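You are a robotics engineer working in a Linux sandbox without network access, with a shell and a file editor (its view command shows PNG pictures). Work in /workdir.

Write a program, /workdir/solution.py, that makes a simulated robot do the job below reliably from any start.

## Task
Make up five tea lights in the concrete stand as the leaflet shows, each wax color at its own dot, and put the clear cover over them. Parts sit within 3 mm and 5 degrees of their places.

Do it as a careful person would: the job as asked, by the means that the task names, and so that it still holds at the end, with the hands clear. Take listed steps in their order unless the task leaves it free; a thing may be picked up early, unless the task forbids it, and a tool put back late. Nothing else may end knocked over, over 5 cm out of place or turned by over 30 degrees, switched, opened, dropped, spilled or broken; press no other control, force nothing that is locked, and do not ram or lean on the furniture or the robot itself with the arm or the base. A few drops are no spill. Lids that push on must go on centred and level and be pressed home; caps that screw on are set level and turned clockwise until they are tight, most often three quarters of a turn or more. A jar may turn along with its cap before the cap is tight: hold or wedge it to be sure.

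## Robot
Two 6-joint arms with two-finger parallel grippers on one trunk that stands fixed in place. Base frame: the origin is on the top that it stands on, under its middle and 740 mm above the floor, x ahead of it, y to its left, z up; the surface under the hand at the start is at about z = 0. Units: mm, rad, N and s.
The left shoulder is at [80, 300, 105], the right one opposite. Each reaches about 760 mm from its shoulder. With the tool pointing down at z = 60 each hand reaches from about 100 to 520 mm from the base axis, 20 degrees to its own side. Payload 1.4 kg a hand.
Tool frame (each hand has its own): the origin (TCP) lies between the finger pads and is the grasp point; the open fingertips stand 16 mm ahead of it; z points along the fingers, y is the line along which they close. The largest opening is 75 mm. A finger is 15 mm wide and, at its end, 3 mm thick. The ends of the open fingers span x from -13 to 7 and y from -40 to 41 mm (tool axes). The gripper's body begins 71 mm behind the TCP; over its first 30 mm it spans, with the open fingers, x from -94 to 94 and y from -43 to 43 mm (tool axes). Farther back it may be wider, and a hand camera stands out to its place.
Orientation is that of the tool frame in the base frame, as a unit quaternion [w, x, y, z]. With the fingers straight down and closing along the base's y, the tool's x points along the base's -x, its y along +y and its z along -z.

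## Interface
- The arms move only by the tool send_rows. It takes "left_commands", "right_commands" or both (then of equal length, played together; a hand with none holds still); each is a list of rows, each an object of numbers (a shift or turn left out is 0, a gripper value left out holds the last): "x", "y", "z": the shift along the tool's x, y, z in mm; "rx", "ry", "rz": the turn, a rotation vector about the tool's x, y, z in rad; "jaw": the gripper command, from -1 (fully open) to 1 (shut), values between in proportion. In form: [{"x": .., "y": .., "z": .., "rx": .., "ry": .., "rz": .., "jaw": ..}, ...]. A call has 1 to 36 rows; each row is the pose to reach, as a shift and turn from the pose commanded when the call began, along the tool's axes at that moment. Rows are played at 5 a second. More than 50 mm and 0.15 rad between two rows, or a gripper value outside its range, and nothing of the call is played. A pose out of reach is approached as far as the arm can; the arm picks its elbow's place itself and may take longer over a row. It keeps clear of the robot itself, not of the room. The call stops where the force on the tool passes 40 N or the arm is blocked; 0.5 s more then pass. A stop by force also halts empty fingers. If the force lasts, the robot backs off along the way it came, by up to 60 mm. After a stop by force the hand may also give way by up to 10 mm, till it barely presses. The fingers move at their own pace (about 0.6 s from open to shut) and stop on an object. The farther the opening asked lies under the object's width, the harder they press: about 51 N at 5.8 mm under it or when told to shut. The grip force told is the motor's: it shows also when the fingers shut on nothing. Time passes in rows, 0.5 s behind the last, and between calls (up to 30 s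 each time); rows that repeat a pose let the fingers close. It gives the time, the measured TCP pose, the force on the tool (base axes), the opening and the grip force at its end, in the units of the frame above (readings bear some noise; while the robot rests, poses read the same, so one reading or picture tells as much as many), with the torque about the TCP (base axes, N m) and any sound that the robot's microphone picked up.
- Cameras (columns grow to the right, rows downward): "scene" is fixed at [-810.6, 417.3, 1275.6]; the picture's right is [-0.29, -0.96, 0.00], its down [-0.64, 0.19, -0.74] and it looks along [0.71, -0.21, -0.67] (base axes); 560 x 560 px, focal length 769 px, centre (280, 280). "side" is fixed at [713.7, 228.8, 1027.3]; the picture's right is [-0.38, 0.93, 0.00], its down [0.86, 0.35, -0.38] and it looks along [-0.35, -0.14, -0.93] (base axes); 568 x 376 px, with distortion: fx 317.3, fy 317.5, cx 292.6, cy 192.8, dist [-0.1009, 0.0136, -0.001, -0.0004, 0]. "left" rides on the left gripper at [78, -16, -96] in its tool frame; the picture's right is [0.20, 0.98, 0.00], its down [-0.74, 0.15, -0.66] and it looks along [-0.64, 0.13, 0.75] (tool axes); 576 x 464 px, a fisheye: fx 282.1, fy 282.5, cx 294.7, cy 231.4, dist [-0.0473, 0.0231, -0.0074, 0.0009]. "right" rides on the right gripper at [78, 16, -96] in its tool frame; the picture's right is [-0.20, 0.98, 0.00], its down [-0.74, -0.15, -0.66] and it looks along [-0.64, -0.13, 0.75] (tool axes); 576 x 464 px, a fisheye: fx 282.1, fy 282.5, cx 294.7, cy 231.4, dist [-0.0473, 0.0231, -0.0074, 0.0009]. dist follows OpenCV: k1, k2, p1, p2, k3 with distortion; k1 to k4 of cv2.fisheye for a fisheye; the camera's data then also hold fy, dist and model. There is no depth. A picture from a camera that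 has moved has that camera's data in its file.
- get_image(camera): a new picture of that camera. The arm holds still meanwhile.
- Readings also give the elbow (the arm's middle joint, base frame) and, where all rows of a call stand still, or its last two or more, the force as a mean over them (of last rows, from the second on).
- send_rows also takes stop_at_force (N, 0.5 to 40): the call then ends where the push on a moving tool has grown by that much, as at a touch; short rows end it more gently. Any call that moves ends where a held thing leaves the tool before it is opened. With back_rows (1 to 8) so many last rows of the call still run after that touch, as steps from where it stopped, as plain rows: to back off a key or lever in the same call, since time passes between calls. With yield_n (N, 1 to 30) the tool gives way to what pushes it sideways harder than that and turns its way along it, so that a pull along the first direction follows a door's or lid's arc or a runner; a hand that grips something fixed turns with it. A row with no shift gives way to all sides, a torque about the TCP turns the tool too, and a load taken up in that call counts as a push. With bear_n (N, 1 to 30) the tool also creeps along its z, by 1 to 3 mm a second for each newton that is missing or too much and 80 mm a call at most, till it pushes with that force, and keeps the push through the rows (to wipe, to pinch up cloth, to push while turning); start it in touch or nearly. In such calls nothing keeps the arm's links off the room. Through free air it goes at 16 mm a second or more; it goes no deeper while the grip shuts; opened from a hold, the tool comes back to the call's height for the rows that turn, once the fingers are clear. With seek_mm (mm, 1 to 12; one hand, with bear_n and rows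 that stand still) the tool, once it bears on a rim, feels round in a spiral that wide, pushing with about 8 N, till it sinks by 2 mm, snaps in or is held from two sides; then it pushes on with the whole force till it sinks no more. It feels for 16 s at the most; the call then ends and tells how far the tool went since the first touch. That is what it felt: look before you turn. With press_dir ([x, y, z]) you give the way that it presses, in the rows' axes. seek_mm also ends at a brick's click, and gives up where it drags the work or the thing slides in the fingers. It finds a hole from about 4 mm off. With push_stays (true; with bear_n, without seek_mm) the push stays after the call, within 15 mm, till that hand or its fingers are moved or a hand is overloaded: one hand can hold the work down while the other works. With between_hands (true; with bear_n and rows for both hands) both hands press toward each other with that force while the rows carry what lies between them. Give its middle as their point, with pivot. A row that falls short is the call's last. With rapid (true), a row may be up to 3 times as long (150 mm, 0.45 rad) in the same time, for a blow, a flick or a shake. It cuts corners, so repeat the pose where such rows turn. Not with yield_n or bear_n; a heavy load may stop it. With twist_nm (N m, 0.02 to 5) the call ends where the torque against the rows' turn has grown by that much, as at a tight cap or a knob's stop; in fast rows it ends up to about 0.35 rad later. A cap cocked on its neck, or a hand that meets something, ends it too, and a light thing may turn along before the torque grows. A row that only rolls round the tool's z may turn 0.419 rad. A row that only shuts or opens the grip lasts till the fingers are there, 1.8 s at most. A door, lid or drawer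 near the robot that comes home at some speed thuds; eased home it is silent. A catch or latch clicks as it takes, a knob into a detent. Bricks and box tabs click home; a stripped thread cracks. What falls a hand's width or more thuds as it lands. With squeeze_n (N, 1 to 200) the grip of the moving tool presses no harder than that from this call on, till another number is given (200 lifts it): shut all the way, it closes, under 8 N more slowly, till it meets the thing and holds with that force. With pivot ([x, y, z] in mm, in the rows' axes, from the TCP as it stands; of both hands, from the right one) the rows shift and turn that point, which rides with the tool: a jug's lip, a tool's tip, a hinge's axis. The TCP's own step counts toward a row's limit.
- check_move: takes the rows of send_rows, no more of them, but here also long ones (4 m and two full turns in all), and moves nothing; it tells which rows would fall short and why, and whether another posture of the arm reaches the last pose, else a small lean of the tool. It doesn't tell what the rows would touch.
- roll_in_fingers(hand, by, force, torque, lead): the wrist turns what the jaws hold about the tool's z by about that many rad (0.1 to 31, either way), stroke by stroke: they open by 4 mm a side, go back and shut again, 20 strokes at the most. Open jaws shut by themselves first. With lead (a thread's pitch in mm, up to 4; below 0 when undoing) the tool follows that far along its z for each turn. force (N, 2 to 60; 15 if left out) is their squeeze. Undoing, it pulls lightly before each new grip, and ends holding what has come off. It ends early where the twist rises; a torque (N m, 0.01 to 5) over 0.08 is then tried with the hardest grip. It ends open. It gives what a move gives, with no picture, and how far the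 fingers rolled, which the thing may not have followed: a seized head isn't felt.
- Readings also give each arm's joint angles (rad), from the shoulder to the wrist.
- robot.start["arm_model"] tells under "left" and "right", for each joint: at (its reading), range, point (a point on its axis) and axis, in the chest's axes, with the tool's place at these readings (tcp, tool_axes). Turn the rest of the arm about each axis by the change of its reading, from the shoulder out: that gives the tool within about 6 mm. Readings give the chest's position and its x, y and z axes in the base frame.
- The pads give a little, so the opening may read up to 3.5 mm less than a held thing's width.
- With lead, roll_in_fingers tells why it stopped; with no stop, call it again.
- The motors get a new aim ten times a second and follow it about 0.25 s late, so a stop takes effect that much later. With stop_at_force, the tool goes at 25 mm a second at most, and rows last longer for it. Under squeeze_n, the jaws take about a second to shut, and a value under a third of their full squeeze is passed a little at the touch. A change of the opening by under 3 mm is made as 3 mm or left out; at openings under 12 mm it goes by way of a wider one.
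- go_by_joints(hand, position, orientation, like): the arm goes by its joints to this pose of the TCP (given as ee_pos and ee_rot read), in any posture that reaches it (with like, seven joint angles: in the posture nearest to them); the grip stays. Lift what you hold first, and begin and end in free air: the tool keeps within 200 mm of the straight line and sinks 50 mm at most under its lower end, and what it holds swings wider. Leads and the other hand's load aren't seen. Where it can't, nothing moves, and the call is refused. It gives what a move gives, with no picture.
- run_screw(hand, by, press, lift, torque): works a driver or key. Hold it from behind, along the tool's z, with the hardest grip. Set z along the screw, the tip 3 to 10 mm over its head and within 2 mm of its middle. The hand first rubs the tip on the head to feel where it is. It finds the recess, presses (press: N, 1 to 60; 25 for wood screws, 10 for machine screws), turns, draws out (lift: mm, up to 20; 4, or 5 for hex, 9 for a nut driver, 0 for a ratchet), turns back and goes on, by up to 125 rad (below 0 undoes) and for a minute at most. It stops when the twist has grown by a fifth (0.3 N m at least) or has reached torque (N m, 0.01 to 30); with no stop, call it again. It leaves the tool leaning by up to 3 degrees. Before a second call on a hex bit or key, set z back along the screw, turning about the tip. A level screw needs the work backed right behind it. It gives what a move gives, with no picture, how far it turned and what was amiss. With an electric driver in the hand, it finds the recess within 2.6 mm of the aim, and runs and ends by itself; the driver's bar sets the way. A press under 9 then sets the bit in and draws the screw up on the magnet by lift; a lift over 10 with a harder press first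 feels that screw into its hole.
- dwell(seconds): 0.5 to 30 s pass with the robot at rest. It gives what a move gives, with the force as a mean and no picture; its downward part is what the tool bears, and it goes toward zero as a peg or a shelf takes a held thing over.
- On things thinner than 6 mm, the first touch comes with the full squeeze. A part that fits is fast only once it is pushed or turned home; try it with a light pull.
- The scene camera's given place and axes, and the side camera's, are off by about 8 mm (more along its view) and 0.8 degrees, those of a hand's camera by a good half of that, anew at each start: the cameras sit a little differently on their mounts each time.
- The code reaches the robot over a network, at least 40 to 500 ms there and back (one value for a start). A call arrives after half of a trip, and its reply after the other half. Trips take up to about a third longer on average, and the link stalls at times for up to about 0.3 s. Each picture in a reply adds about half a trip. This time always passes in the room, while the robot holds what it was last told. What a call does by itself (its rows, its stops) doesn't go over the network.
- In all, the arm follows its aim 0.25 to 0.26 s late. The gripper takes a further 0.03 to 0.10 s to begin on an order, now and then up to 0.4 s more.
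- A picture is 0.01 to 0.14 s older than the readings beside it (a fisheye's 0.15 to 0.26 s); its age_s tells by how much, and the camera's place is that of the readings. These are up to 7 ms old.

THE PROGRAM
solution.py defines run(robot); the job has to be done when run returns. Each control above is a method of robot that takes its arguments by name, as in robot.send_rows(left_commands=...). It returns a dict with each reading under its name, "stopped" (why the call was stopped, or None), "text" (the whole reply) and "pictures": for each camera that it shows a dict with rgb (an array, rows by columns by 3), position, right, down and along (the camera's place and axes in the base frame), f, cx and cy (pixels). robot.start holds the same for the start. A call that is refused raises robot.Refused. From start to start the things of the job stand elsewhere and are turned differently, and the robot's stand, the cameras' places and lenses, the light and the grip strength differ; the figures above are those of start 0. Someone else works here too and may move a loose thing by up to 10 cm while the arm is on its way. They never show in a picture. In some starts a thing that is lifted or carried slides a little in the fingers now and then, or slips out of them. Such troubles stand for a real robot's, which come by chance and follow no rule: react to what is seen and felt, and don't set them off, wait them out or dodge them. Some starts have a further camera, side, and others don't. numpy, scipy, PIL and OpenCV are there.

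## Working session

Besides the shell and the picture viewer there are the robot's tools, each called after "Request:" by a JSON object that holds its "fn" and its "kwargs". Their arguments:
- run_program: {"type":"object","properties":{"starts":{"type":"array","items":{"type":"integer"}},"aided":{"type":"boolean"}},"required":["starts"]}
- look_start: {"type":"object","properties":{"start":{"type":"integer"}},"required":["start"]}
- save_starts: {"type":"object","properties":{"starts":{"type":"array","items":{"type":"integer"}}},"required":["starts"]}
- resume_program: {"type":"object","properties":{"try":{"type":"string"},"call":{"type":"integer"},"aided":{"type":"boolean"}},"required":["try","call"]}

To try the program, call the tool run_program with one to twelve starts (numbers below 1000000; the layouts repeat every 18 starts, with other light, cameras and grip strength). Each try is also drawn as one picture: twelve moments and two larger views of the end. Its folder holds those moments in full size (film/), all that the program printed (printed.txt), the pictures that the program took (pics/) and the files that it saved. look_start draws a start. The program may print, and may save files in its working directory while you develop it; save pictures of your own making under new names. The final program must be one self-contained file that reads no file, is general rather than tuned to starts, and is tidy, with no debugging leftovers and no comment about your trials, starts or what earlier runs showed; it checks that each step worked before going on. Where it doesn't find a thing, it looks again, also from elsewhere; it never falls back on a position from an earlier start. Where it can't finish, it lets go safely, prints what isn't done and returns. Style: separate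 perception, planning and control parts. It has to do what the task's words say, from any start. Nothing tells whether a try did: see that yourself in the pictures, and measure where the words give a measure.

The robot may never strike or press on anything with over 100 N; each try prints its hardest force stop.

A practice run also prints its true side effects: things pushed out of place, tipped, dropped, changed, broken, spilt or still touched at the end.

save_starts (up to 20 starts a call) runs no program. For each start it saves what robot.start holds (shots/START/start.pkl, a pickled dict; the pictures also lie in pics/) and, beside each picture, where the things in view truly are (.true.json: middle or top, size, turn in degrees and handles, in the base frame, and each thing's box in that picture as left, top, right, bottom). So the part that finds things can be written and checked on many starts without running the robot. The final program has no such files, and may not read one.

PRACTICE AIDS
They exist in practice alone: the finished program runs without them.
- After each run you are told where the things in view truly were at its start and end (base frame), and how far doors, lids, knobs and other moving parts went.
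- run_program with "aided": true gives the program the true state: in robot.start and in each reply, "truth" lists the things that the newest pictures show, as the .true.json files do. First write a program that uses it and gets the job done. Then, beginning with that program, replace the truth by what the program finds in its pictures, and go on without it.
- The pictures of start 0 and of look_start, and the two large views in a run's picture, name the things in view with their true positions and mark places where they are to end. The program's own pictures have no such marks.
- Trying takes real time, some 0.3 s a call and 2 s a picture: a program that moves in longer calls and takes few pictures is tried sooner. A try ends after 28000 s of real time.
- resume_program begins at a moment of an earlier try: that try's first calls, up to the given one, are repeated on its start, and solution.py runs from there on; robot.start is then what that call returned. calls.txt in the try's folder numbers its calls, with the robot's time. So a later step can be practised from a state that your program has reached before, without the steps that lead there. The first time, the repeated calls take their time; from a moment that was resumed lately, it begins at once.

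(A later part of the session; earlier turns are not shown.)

Request:
{"fn": "run_program", "kwargs": {"starts": [0,3,5,11,16,17,22,31], "aided": true}}

```text
start 0: the program ran to its end; ended at 86 s after 51 calls; force stops 0; side effects: none; picture: runs/010_start0/film.png
truly, at the start (base frame, mm): concrete tea light stand middle [416.0, -29.0, 9.0], turned -176.0 degrees; tea light cup middle [484.0, 194.0, 11.0], turned 19.0 degrees; tea light cup middle [533.0, 105.0, 11.0], turned 51.0 degrees; tea light cup middle [781.0, -65.0, 11.0], turned 97.0 degrees; tea light cup middle [633.0, 84.0, 11.0], turned 179.0 degrees; tea light cup middle [679.0, -112.0, 11.0], turned 9.0 degrees; tea light wick middle [657.0, -168.0, 16.0], turned 82.0 degrees; tea light wick middle [561.0, 50.0, 16.0], turned -109.0 degrees; tea light wick middle [446.0, -216.0, 16.0], turned 177.0 degrees; tea light wick middle [297.0, 192.0, 16.0], turned -134.0 degrees; tea light wick middle [252.0, 81.0, 16.0], turned 179.0 degrees; pink wax blank middle [393.0, 169.0, 10.0], turned 161.0 degrees; yellow wax blank middle [18.0, -115.0, 10.0], turned -44.0 degrees; green wax blank middle [349.0, 57.0, 10.0], turned -177.0 degrees; blue wax blank middle [437.0, 92.0, 10.0], turned 167.0 degrees; purple wax blank middle [183.0, 36.0, 10.0], turned 155.0 degrees
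truly, at the end (base frame, mm): concrete tea light stand middle [416.0, -29.0, 9.0], turned -176.0 degrees; tea light cup middle [484.0, 194.0, 11.0], turned 19.0 degrees; tea light cup middle [533.0, 105.0, 11.0], turned 51.0 degrees; tea light cup middle [781.0, -65.0, 11.0], turned 97.0 degrees; tea light cup middle [633.0, 84.0, 11.0], turned 179.0 degrees; tea light cup middle [679.0, -112.0, 11.0], turned 9.0 degrees; tea light wick middle [561.0, 50.0, 16.0], turned -109.0 degrees; tea light wick middle [446.0, -216.0, 16.0], turned 177.0 degrees; tea light wick middle [297.0, 192.0, 16.0], turned -134.0 degrees; tea light wick middle [252.0, 81.0, 16.0], turned 179.0 degrees; pink wax blank middle [393.0, 169.0, 10.0], turned 161.0 degrees; yellow wax blank middle [18.0, -115.0, 10.0], turned -44.0 degrees; green wax blank middle [349.0, 57.0, 10.0], turned -177.0 degrees; blue wax blank middle [437.0, 92.0, 10.0], turned 167.0 degrees; purple wax blank middle [183.0, 36.0, 10.0], turned 155.0 degrees; clear dust cover middle [339.0, -129.0, 21.0], turned -178.0 degrees
[True, 1, 1, 1, 0, 0, 1, 1, 1, 1, 1, 1, 1, 1, 1, 0, 0, 1, 1, 1, 1, True, 1, 1, 0, 0, 1, 1, 0, 0, 0, 1, 1, 1, 1, 0, True]

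start 3: the program ran to its end; ended at 96 s after 63 calls; force stops 0; side effects: none; picture: runs/010_start3/film.png
truly, at the start (base frame, mm): concrete tea light stand middle [303.0, 215.0, 9.0], turned -87.0 degrees; tea light cup middle [176.0, 373.0, 11.0], turned 171.0 degrees; tea light cup middle [249.0, 660.0, 11.0], turned 48.0 degrees; tea light cup middle [432.0, 590.0, 11.0], turned 119.0 degrees; tea light cup middle [200.0, 79.0, 11.0], turned 174.0 degrees; tea light cup middle [322.0, 436.0, 11.0], turned -116.0 degrees; tea light wick middle [145.0, 92.0, 16.0], turned -35.0 degrees; tea light wick middle [403.0, 164.0, 16.0], turned 4.0 degrees; tea light wick middle [367.0, 30.0, 16.0], turned 141.0 degrees; tea light wick middle [214.0, 32.0, 16.0], turned 56.0 degrees; tea light wick middle [178.0, 305.0, 16.0], turned 143.0 degrees; pink wax blank middle [514.0, -8.0, 10.0], turned -80.0 degrees; yellow wax blank middle [462.0, -215.0, 10.0], turned -107.0 degrees; green wax blank middle [271.0, 39.0, 10.0], turned -77.0 degrees; blue wax blank middle [162.0, -23.0, 10.0], turned -72.0 degrees; purple wax blank middle [522.0, 214.0, 10.0], turned -91.0 degrees
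truly, at the end (base frame, mm): concrete tea light stand middle [303.0, 215.0, 9.0], turned -87.0 degrees; tea light cup middle [176.0, 373.0, 11.0], turned 171.0 degrees; tea light cup middle [249.0, 660.0, 11.0], turned 48.0 degrees; tea light cup middle [432.0, 590.0, 11.0], turned 119.0 degrees; tea light cup middle [200.0, 79.0, 11.0], turned 174.0 degrees; tea light cup middle [322.0, 436.0, 11.0], turned -116.0 degrees; tea light wick middle [145.0, 92.0, 16.0], turned -35.0 degrees; tea light wick middle [403.0, 164.0, 16.0], turned 4.0 degrees; tea light wick middle [367.0, 30.0, 16.0], turned 141.0 degrees; tea light wick middle [214.0, 32.0, 16.0], turned 56.0 degrees; tea light wick middle [178.0, 305.0, 16.0], turned 143.0 degrees; pink wax blank middle [514.0, -8.0, 10.0], turned -80.0 degrees; yellow wax blank middle [462.0, -215.0, 10.0], turned -107.0 degrees; green wax blank middle [271.0, 39.0, 10.0], turned -77.0 degrees; blue wax blank middle [162.0, -23.0, 10.0], turned -72.0 degrees; purple wax blank middle [522.0, 214.0, 10.0], turned -91.0 degrees
[True, 1, 1, 1, 0, 0, 1, 1, 1, 1, 1, 1, 1, 1, 1, 1, 1, 1, 1, 1, 1, True, 1, 1, 0, 0, 1, 1, 1, 1, 1, 1, 1, 1, 1, 1, True]

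start 5: the program ran to its end; ended at 81 s after 43 calls; force stops 0; side effects: none; picture: runs/010_start5/film.png
truly, at the start (base frame, mm): concrete tea light stand middle [316.0, 163.0, 9.0], turned 48.0 degrees; tea light cup middle [640.0, 247.0, 11.0], turned 89.0 degrees; tea light cup middle [350.0, 343.0, 11.0], turned -108.0 degrees; tea light cup middle [401.0, 389.0, 11.0], turned 49.0 degrees; tea light cup middle [491.0, 445.0, 11.0], turned 166.0 degrees; tea light cup middle [552.0, 297.0, 11.0], turned 179.0 degrees; tea light wick middle [458.0, 100.0, 16.0], turned 99.0 degrees; tea light wick middle [295.0, 252.0, 16.0], turned -40.0 degrees; tea light wick middle [38.0, 137.0, 16.0], turned -12.0 degrees; tea light wick middle [167.0, 3.0, 16.0], turned 154.0 degrees; pink wax blank middle [228.0, 256.0, 10.0], turned 148.0 degrees; yellow wax blank middle [126.0, 126.0, 10.0], turned 127.0 degrees; green wax blank middle [243.0, -91.0, 10.0], turned -142.0 degrees; blue wax blank middle [209.0, -33.0, 10.0], turned -95.0 degrees; purple wax blank middle [151.0, 50.0, 10.0], turned -53.0 degrees; clear dust cover middle [360.0, 86.0, 21.0], turned -135.0 degrees
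truly, at the end (base frame, mm): concrete tea light stand middle [316.0, 163.0, 9.0], turned 48.0 degrees; tea light cup middle [640.0, 247.0, 11.0], turned 89.0 degrees; tea light cup middle [350.0, 343.0, 11.0], turned -108.0 degrees; tea light cup middle [401.0, 389.0, 11.0], turned 49.0 degrees; tea light cup middle [491.0, 445.0, 11.0], turned 166.0 degrees; tea light cup middle [552.0, 297.0, 11.0], turned 179.0 degrees; tea light wick middle [458.0, 100.0, 16.0], turned 99.0 degrees; tea light wick middle [295.0, 252.0, 16.0], turned -40.0 degrees; tea light wick middle [38.0, 137.0, 16.0], turned -12.0 degrees; tea light wick middle [111.0, -17.0, 16.0], turned 39.0 degrees; tea light wick middle [167.0, 3.0, 16.0], turned 154.0 degrees; pink wax blank middle [228.0, 256.0, 10.0], turned 148.0 degrees; yellow wax blank middle [126.0, 126.0, 10.0], turned 127.0 degrees; green wax blank middle [243.0, -91.0, 10.0], turned -142.0 degrees; blue wax blank middle [209.0, -33.0, 10.0], turned -95.0 degrees; purple wax blank middle [151.0, 50.0, 10.0], turned -53.0 degrees
[True, 1, 1, 1, 0, 0, 1, 1, 1, 1, 1, 1, 1, 1, 1, 0, 0, 0, 1, 1, 1, True, 0, 1, 0, 0, 1, 0, 0, 0, 0, 1, 1, 1, 0, 0, True]

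start 11: the program ran to its end; ended at 79 s after 51 calls; force stops 0; side effects: none; picture: runs/010_start11/film.png
truly, at the start (base frame, mm): concrete tea light stand middle [397.0, -58.0, 9.0], turned -179.0 degrees; tea light cup middle [338.0, 21.0, 11.0], turned 87.0 degrees; tea light cup middle [447.0, 76.0, 11.0], turned -70.0 degrees; tea light cup middle [759.0, 96.0, 11.0], turned -120.0 degrees; tea light cup middle [766.0, -20.0, 11.0], turned -137.0 degrees; tea light cup middle [613.0, -63.0, 11.0], turned 24.0 degrees; tea light wick middle [693.0, -103.0, 16.0], turned 142.0 degrees; tea light wick middle [271.0, 57.0, 16.0], turned -169.0 degrees; tea light wick middle [675.0, 51.0, 16.0], turned 22.0 degrees; tea light wick middle [217.0, -163.0, 16.0], turned 51.0 degrees; pink wax blank middle [182.0, -7.0, 10.0], turned 27.0 degrees; yellow wax blank middle [265.0, 188.0, 10.0], turned -31.0 degrees; green wax blank middle [158.0, -72.0, 10.0], turned -18.0 degrees; blue wax blank middle [594.0, 56.0, 10.0], turned 98.0 degrees; purple wax blank middle [76.0, -70.0, 10.0], turned 62.0 degrees; clear dust cover middle [400.0, -145.0, 21.0], turned 178.0 degrees
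truly, at the end (base frame, mm): concrete tea light stand middle [397.0, -58.0, 9.0], turned -179.0 degrees; tea light cup middle [338.0, 21.0, 11.0], turned 87.0 degrees; tea light cup middle [447.0, 76.0, 11.0], turned -70.0 degrees; tea light cup middle [759.0, 96.0, 11.0], turned -120.0 degrees; tea light cup middle [766.0, -20.0, 11.0], turned -137.0 degrees; tea light cup middle [613.0, -63.0, 11.0], turned 24.0 degrees; tea light wick middle [693.0, -103.0, 16.0], turned 142.0 degrees; tea light wick middle [271.0, 57.0, 16.0], turned -169.0 degrees; tea light wick middle [675.0, 51.0, 16.0], turned 22.0 degrees; tea light wick middle [217.0, -163.0, 16.0], turned 51.0 degrees; tea light wick middle [209.0, -89.0, 16.0], turned 7.0 degrees; pink wax blank middle [182.0, -7.0, 10.0], turned 27.0 degrees; yellow wax blank middle [265.0, 188.0, 10.0], turned -31.0 degrees; green wax blank middle [158.0, -72.0, 10.0], turned -18.0 degrees; blue wax blank middle [594.0, 56.0, 10.0], turned 98.0 degrees; purple wax blank middle [76.0, -70.0, 10.0], turned 62.0 degrees
[True, 1, 1, 1, 0, 0, 1, 1, 1, 1, 1, 1, 1, 1, 1, 0, 0, 1, 1, 1, 1, True, 0, 1, 0, 0, 1, 1, 0, 0, 1, 1, 1, 1, 1, 0, True]

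start 16: the program ran to its end; ended at 134 s after 63 calls; force stops 0; side effects: none; picture: runs/010_start16/film.png
truly, at the start (base frame, mm): concrete tea light stand middle [349.0, -17.0, 9.0], turned -94.0 degrees; tea light cup middle [321.0, 322.0, 11.0], turned -106.0 degrees; tea light cup middle [297.0, 159.0, 11.0], turned 172.0 degrees; tea light cup middle [391.0, 314.0, 11.0], turned -146.0 degrees; tea light cup middle [87.0, 108.0, 11.0], turned -19.0 degrees; tea light cup middle [154.0, 43.0, 11.0], turned 89.0 degrees; tea light wick middle [448.0, -126.0, 16.0], turned -113.0 degrees; tea light wick middle [192.0, 330.0, 16.0], turned -115.0 degrees; tea light wick middle [276.0, 73.0, 16.0], turned 60.0 degrees; tea light wick middle [510.0, -107.0, 16.0], turned -141.0 degrees; tea light wick middle [167.0, -68.0, 16.0], turned 145.0 degrees; pink wax blank middle [363.0, -247.0, 10.0], turned -93.0 degrees; yellow wax blank middle [540.0, -257.0, 10.0], turned -31.0 degrees; green wax blank middle [118.0, -34.0, 10.0], turned -1.0 degrees; blue wax blank middle [435.0, -285.0, 10.0], turned 29.0 degrees; purple wax blank middle [288.0, -276.0, 10.0], turned -119.0 degrees
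truly, at the end (base frame, mm): concrete tea light stand middle [349.0, -17.0, 9.0], turned -94.0 degrees; tea light cup middle [321.0, 322.0, 11.0], turned -106.0 degrees; tea light cup middle [297.0, 159.0, 11.0], turned 172.0 degrees; tea light cup middle [391.0, 314.0, 11.0], turned -146.0 degrees; tea light cup middle [87.0, 108.0, 11.0], turned -19.0 degrees; tea light cup middle [154.0, 43.0, 11.0], turned 89.0 degrees; tea light wick middle [448.0, -126.0, 16.0], turned -113.0 degrees; tea light wick middle [192.0, 330.0, 16.0], turned -115.0 degrees; tea light wick middle [276.0, 73.0, 16.0], turned 60.0 degrees; tea light wick middle [510.0, -107.0, 16.0], turned -141.0 degrees; tea light wick middle [167.0, -68.0, 16.0], turned 145.0 degrees; pink wax blank middle [363.0, -247.0, 10.0], turned -93.0 degrees; yellow wax blank middle [540.0, -257.0, 10.0], turned -31.0 degrees; green wax blank middle [118.0, -34.0, 10.0], turned -1.0 degrees; blue wax blank middle [435.0, -285.0, 10.0], turned 29.0 degrees; purple wax blank middle [288.0, -276.0, 10.0], turned -119.0 degrees
[True, 1, 1, 1, 0, 0, 1, 1, 1, 1, 1, 1, 1, 1, 1, 1, 1, 1, 1, 1, 1, True, 1, 1, 0, 0, 1, 1, 1, 1, 1, 1, 1, 1, 1, 1, True]

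start 17: the program ran to its end; ended at 69 s after 41 calls; force stops 0; side effects: none; picture: runs/010_start17/film.png
truly, at the start (base frame, mm): concrete tea light stand middle [367.0, 229.0, 9.0], turned -143.0 degrees; tea light cup middle [351.0, 375.0, 11.0], turned -55.0 degrees; tea light cup middle [507.0, 495.0, 11.0], turned -55.0 degrees; tea light cup middle [678.0, 225.0, 11.0], turned 153.0 degrees; tea light cup middle [665.0, 517.0, 11.0], turned -26.0 degrees; tea light cup middle [652.0, 422.0, 11.0], turned 5.0 degrees; tea light wick middle [545.0, 358.0, 16.0], turned -28.0 degrees; tea light wick middle [215.0, 220.0, 16.0], turned 167.0 degrees; pink wax blank middle [159.0, 14.0, 10.0], turned 87.0 degrees; yellow wax blank middle [336.0, 58.0, 10.0], turned 120.0 degrees; green wax blank middle [174.0, 149.0, 10.0], turned -177.0 degrees; blue wax blank middle [204.0, 286.0, 10.0], turned -31.0 degrees; purple wax blank middle [220.0, -41.0, 10.0], turned 26.0 degrees; clear dust cover middle [484.0, 179.0, 21.0], turned -135.0 degrees; leaflet middle [470.0, -82.0, 133.0], turned -142.0 degrees
truly, at the end (base frame, mm): concrete tea light stand middle [367.0, 229.0, 9.0], turned -143.0 degrees; tea light cup middle [351.0, 375.0, 11.0], turned -55.0 degrees; tea light cup middle [507.0, 495.0, 11.0], turned -55.0 degrees; tea light cup middle [678.0, 225.0, 11.0], turned 153.0 degrees; tea light cup middle [665.0, 517.0, 11.0], turned -26.0 degrees; tea light cup middle [652.0, 422.0, 11.0], turned 5.0 degrees; tea light wick middle [170.0, 78.0, 16.0], turned -146.0 degrees; tea light wick middle [545.0, 358.0, 16.0], turned -28.0 degrees; tea light wick middle [215.0, 220.0, 16.0], turned 167.0 degrees;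 tea light wick middle [13.0, 153.0, 16.0], turned -139.0 degrees; tea light wick middle [44.0, -62.0, 16.0], turned 168.0 degrees; pink wax blank middle [159.0, 14.0, 10.0], turned 87.0 degrees; yellow wax blank middle [336.0, 58.0, 10.0], turned 120.0 degrees; green wax blank middle [174.0, 149.0, 10.0], turned -177.0 degrees; blue wax blank middle [204.0, 286.0, 10.0], turned -31.0 degrees; purple wax blank middle [220.0, -41.0, 10.0], turned 26.0 degrees
[True, 1, 1, 0, 0, 0, 0, 1, 1, 1, 1, 1, 1, 1, 1, 0, 0, 1, 1, 1, 1, True, 0, 1, 0, 0, 1, 0, 0, 0, 0, 1, 1, 1, 0, 0, True]

start 22: the program ran to its end; ended at 87 s after 51 calls; force stops 0; side effects: none; picture: runs/010_start22/film.png
truly, at the start (base frame, mm): concrete tea light stand middle [399.0, 169.0, 9.0], turned -136.0 degrees; tea light cup middle [298.0, 224.0, 11.0], turned 110.0 degrees; tea light cup middle [558.0, 317.0, 11.0], turned -143.0 degrees; tea light cup middle [648.0, 525.0, 11.0], turned 84.0 degrees; tea light cup middle [754.0, 239.0, 11.0], turned -99.0 degrees; tea light cup middle [660.0, 225.0, 11.0], turned 66.0 degrees; tea light wick middle [246.0, 161.0, 16.0], turned -52.0 degrees; tea light wick middle [620.0, 268.0, 16.0], turned -74.0 degrees; tea light wick middle [248.0, -120.0, 16.0], turned 127.0 degrees; tea light wick middle [254.0, 292.0, 16.0], turned -17.0 degrees; tea light wick middle [212.0, -69.0, 16.0], turned 165.0 degrees; pink wax blank middle [478.0, 36.0, 10.0], turned 5.0 degrees; yellow wax blank middle [258.0, -181.0, 10.0], turned -56.0 degrees; green wax blank middle [175.0, 70.0, 10.0], turned 122.0 degrees; blue wax blank middle [367.0, 324.0, 10.0], turned 65.0 degrees; purple wax blank middle [261.0, -31.0, 10.0],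 turned -19.0 degrees
truly, at the end (base frame, mm): concrete tea light stand middle [399.0, 169.0, 9.0], turned -136.0 degrees; tea light cup middle [298.0, 224.0, 11.0], turned 110.0 degrees; tea light cup middle [558.0, 317.0, 11.0], turned -143.0 degrees; tea light cup middle [648.0, 525.0, 11.0], turned 84.0 degrees; tea light cup middle [754.0, 239.0, 11.0], turned -99.0 degrees; tea light cup middle [660.0, 225.0, 11.0], turned 66.0 degrees; tea light wick middle [246.0, 161.0, 16.0], turned -52.0 degrees; tea light wick middle [620.0, 268.0, 16.0], turned -74.0 degrees; tea light wick middle [248.0, -120.0, 16.0], turned 127.0 degrees; tea light wick middle [254.0, 292.0, 16.0], turned -17.0 degrees; tea light wick middle [212.0, -69.0, 16.0], turned 165.0 degrees; pink wax blank middle [478.0, 36.0, 10.0], turned 5.0 degrees; yellow wax blank middle [258.0, -181.0, 10.0], turned -56.0 degrees; green wax blank middle [175.0, 70.0, 10.0], turned 122.0 degrees; blue wax blank middle [367.0, 324.0, 10.0], turned 65.0 degrees; purple wax blank middle [261.0, -31.0, 10.0], turned -19.0 degrees
[True, 1, 1, 1, 0, 0, 1, 1, 1, 1, 1, 1, 1, 1, 1, 1, 1, 1, 1, 1, 1, True, 1, 1, 0, 0, 1, 0, 0, 0, 0, 1, 1, 1, 0, 0, True]

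start 31: the program ran to its end; ended at 102 s after 61 calls; force stops 0; side effects: none; picture: runs/010_start31/film.png
truly, at the start (base frame, mm): concrete tea light stand middle [344.0, 200.0, 9.0], turned -90.0 degrees; tea light cup middle [228.0, 282.0, 11.0], turned -145.0 degrees; tea light cup middle [275.0, 212.0, 11.0], turned 97.0 degrees; tea light cup middle [410.0, 652.0, 11.0], turned -153.0 degrees; tea light cup middle [154.0, 464.0, 11.0], turned -88.0 degrees; tea light cup middle [340.0, 461.0, 11.0], turned 39.0 degrees; tea light wick middle [414.0, 326.0, 16.0], turned 157.0 degrees; tea light wick middle [398.0, 487.0, 16.0], turned -6.0 degrees; tea light wick middle [271.0, 91.0, 16.0], turned -4.0 degrees; tea light wick middle [452.0, 190.0, 16.0], turned -150.0 degrees; pink wax blank middle [479.0, -152.0, 10.0], turned -48.0 degrees; yellow wax blank middle [221.0, 50.0, 10.0], turned -40.0 degrees; green wax blank middle [291.0, -257.0, 10.0], turned -120.0 degrees; blue wax blank middle [160.0, 288.0, 10.0], turned -64.0 degrees; purple wax blank middle [325.0, -130.0, 10.0], turned 113.0 degrees; clear dust cover middle [465.0, 36.0, 21.0], turned 93.0 degrees
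truly, at the end (base frame, mm): concrete tea light stand middle [344.0, 200.0, 9.0], turned -90.0 degrees; tea light cup middle [228.0, 282.0, 11.0], turned -145.0 degrees; tea light cup middle [275.0, 212.0, 11.0], turned 97.0 degrees; tea light cup middle [410.0, 652.0, 11.0], turned -153.0 degrees; tea light cup middle [154.0, 464.0, 11.0], turned -88.0 degrees; tea light cup middle [340.0, 461.0, 11.0], turned 39.0 degrees; tea light wick middle [414.0, 326.0, 16.0], turned 157.0 degrees; tea light wick middle [398.0, 487.0, 16.0], turned -6.0 degrees; pink wax blank middle [479.0, -152.0, 10.0], turned -48.0 degrees; yellow wax blank middle [221.0, 50.0, 10.0], turned -40.0 degrees; green wax blank middle [291.0, -257.0, 10.0], turned -120.0 degrees; blue wax blank middle [160.0, 288.0, 10.0], turned -64.0 degrees; purple wax blank middle [325.0, -130.0, 10.0], turned 113.0 degrees; clear dust cover middle [465.0, 36.0, 21.0], turned 93.0 degrees
[True, 1, 1, 1, 0, 0, 1, 1, 1, 1, 1, 1, 1, 1, 1, 1, 1, 1, 0, 1, 1, True, 1, 1, 0, 0, 1, 1, 1, 1, 1, 1, 1, 1, 1, 1, True]
```

```bash
cd /workdir && ls -la . src exp && wc -l src/*
```

```text
.:
total 144
drwxr-xr-x  9 agent agent  4096 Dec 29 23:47 .
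drwxr-xr-x 22 root  root   4096 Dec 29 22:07 ..
-rw-r--r--  1 agent agent  3024 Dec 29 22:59 ba0.py
-rw-r--r--  1 agent agent  5431 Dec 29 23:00 ba1.py
-rw-r--r--  1 agent agent  3283 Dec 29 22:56 base.py
-rw-r--r--  1 agent agent  1433 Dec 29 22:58 boxpose.py
-rw-r--r--  1 agent agent   559 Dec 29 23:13 build.py
-rw-r--r--  1 agent agent  1870 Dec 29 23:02 calib0.py
-rw-r--r--  1 agent agent   617 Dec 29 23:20 crop.py
drwxr-xr-x  2 agent agent  4096 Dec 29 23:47 exp
-rw-r--r--  1 agent agent  1022 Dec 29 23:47 fake.py
-rw-r--r--  1 agent agent  4308 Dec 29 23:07 fingerfit.py
-rw-r--r--  1 agent agent   998 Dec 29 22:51 kin0.py
-rw-r--r--  1 agent agent   880 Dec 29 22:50 lay.py
-rw-r--r--  1 agent agent  1231 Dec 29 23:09 leaf0.py
-rw-r--r--  1 agent agent   580 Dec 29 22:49 mont.py
drwxr-xr-x  2 agent agent  4096 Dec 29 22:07 pics
-rw-r--r--  1 agent agent  1034 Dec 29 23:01 rect.py
drwxr-xr-x 19 agent agent  4096 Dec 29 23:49 runs
drwxr-xr-x 38 agent agent  4096 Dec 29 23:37 shots
-rw-r--r--  1 agent agent 37966 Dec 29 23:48 solution.py
drwxr-xr-x  2 agent agent  4096 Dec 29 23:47 src
drwxr-xr-x  3 agent agent  4096 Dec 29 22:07 start0
drwxr-xr-x  2 agent agent  4096 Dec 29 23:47 tmp

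exp:
total 32
drwxr-xr-x 2 agent agent 4096 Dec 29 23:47 .
drwxr-xr-x 9 agent agent 4096 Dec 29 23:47 ..
-rw-r--r-- 1 agent agent 2381 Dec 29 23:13 e1.py
-rw-r--r-- 1 agent agent 1349 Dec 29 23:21 e2.py
-rw-r--r-- 1 agent agent 2575 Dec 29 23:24 e3.py
-rw-r--r-- 1 agent agent 1337 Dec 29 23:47 e4.py
-rw-r--r-- 1 agent agent 3222 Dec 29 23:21 mini.py
-rw-r--r-- 1 agent agent  848 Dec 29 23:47 rec.py

src:
total 48
drwxr-xr-x 2 agent agent  4096 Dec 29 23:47 .
drwxr-xr-x 9 agent agent  4096 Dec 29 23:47 ..
-rw-r--r-- 1 agent agent 12047 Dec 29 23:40 s1_geometry.py
-rw-r--r-- 1 agent agent  6054 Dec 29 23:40 s2_pictures.py
-rw-r--r-- 1 agent agent  6791 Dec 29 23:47 s3_estimate.py
-rw-r--r-- 1 agent agent  7232 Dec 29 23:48 s6_planning.py
-rw-r--r-- 1 agent agent  3777 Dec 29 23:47 s7_control.py
  284 src/s1_geometry.py
  112 src/s2_pictures.py
  144 src/s3_estimate.py
  137 src/s6_planning.py
   92 src/s7_control.py
  769 total
```

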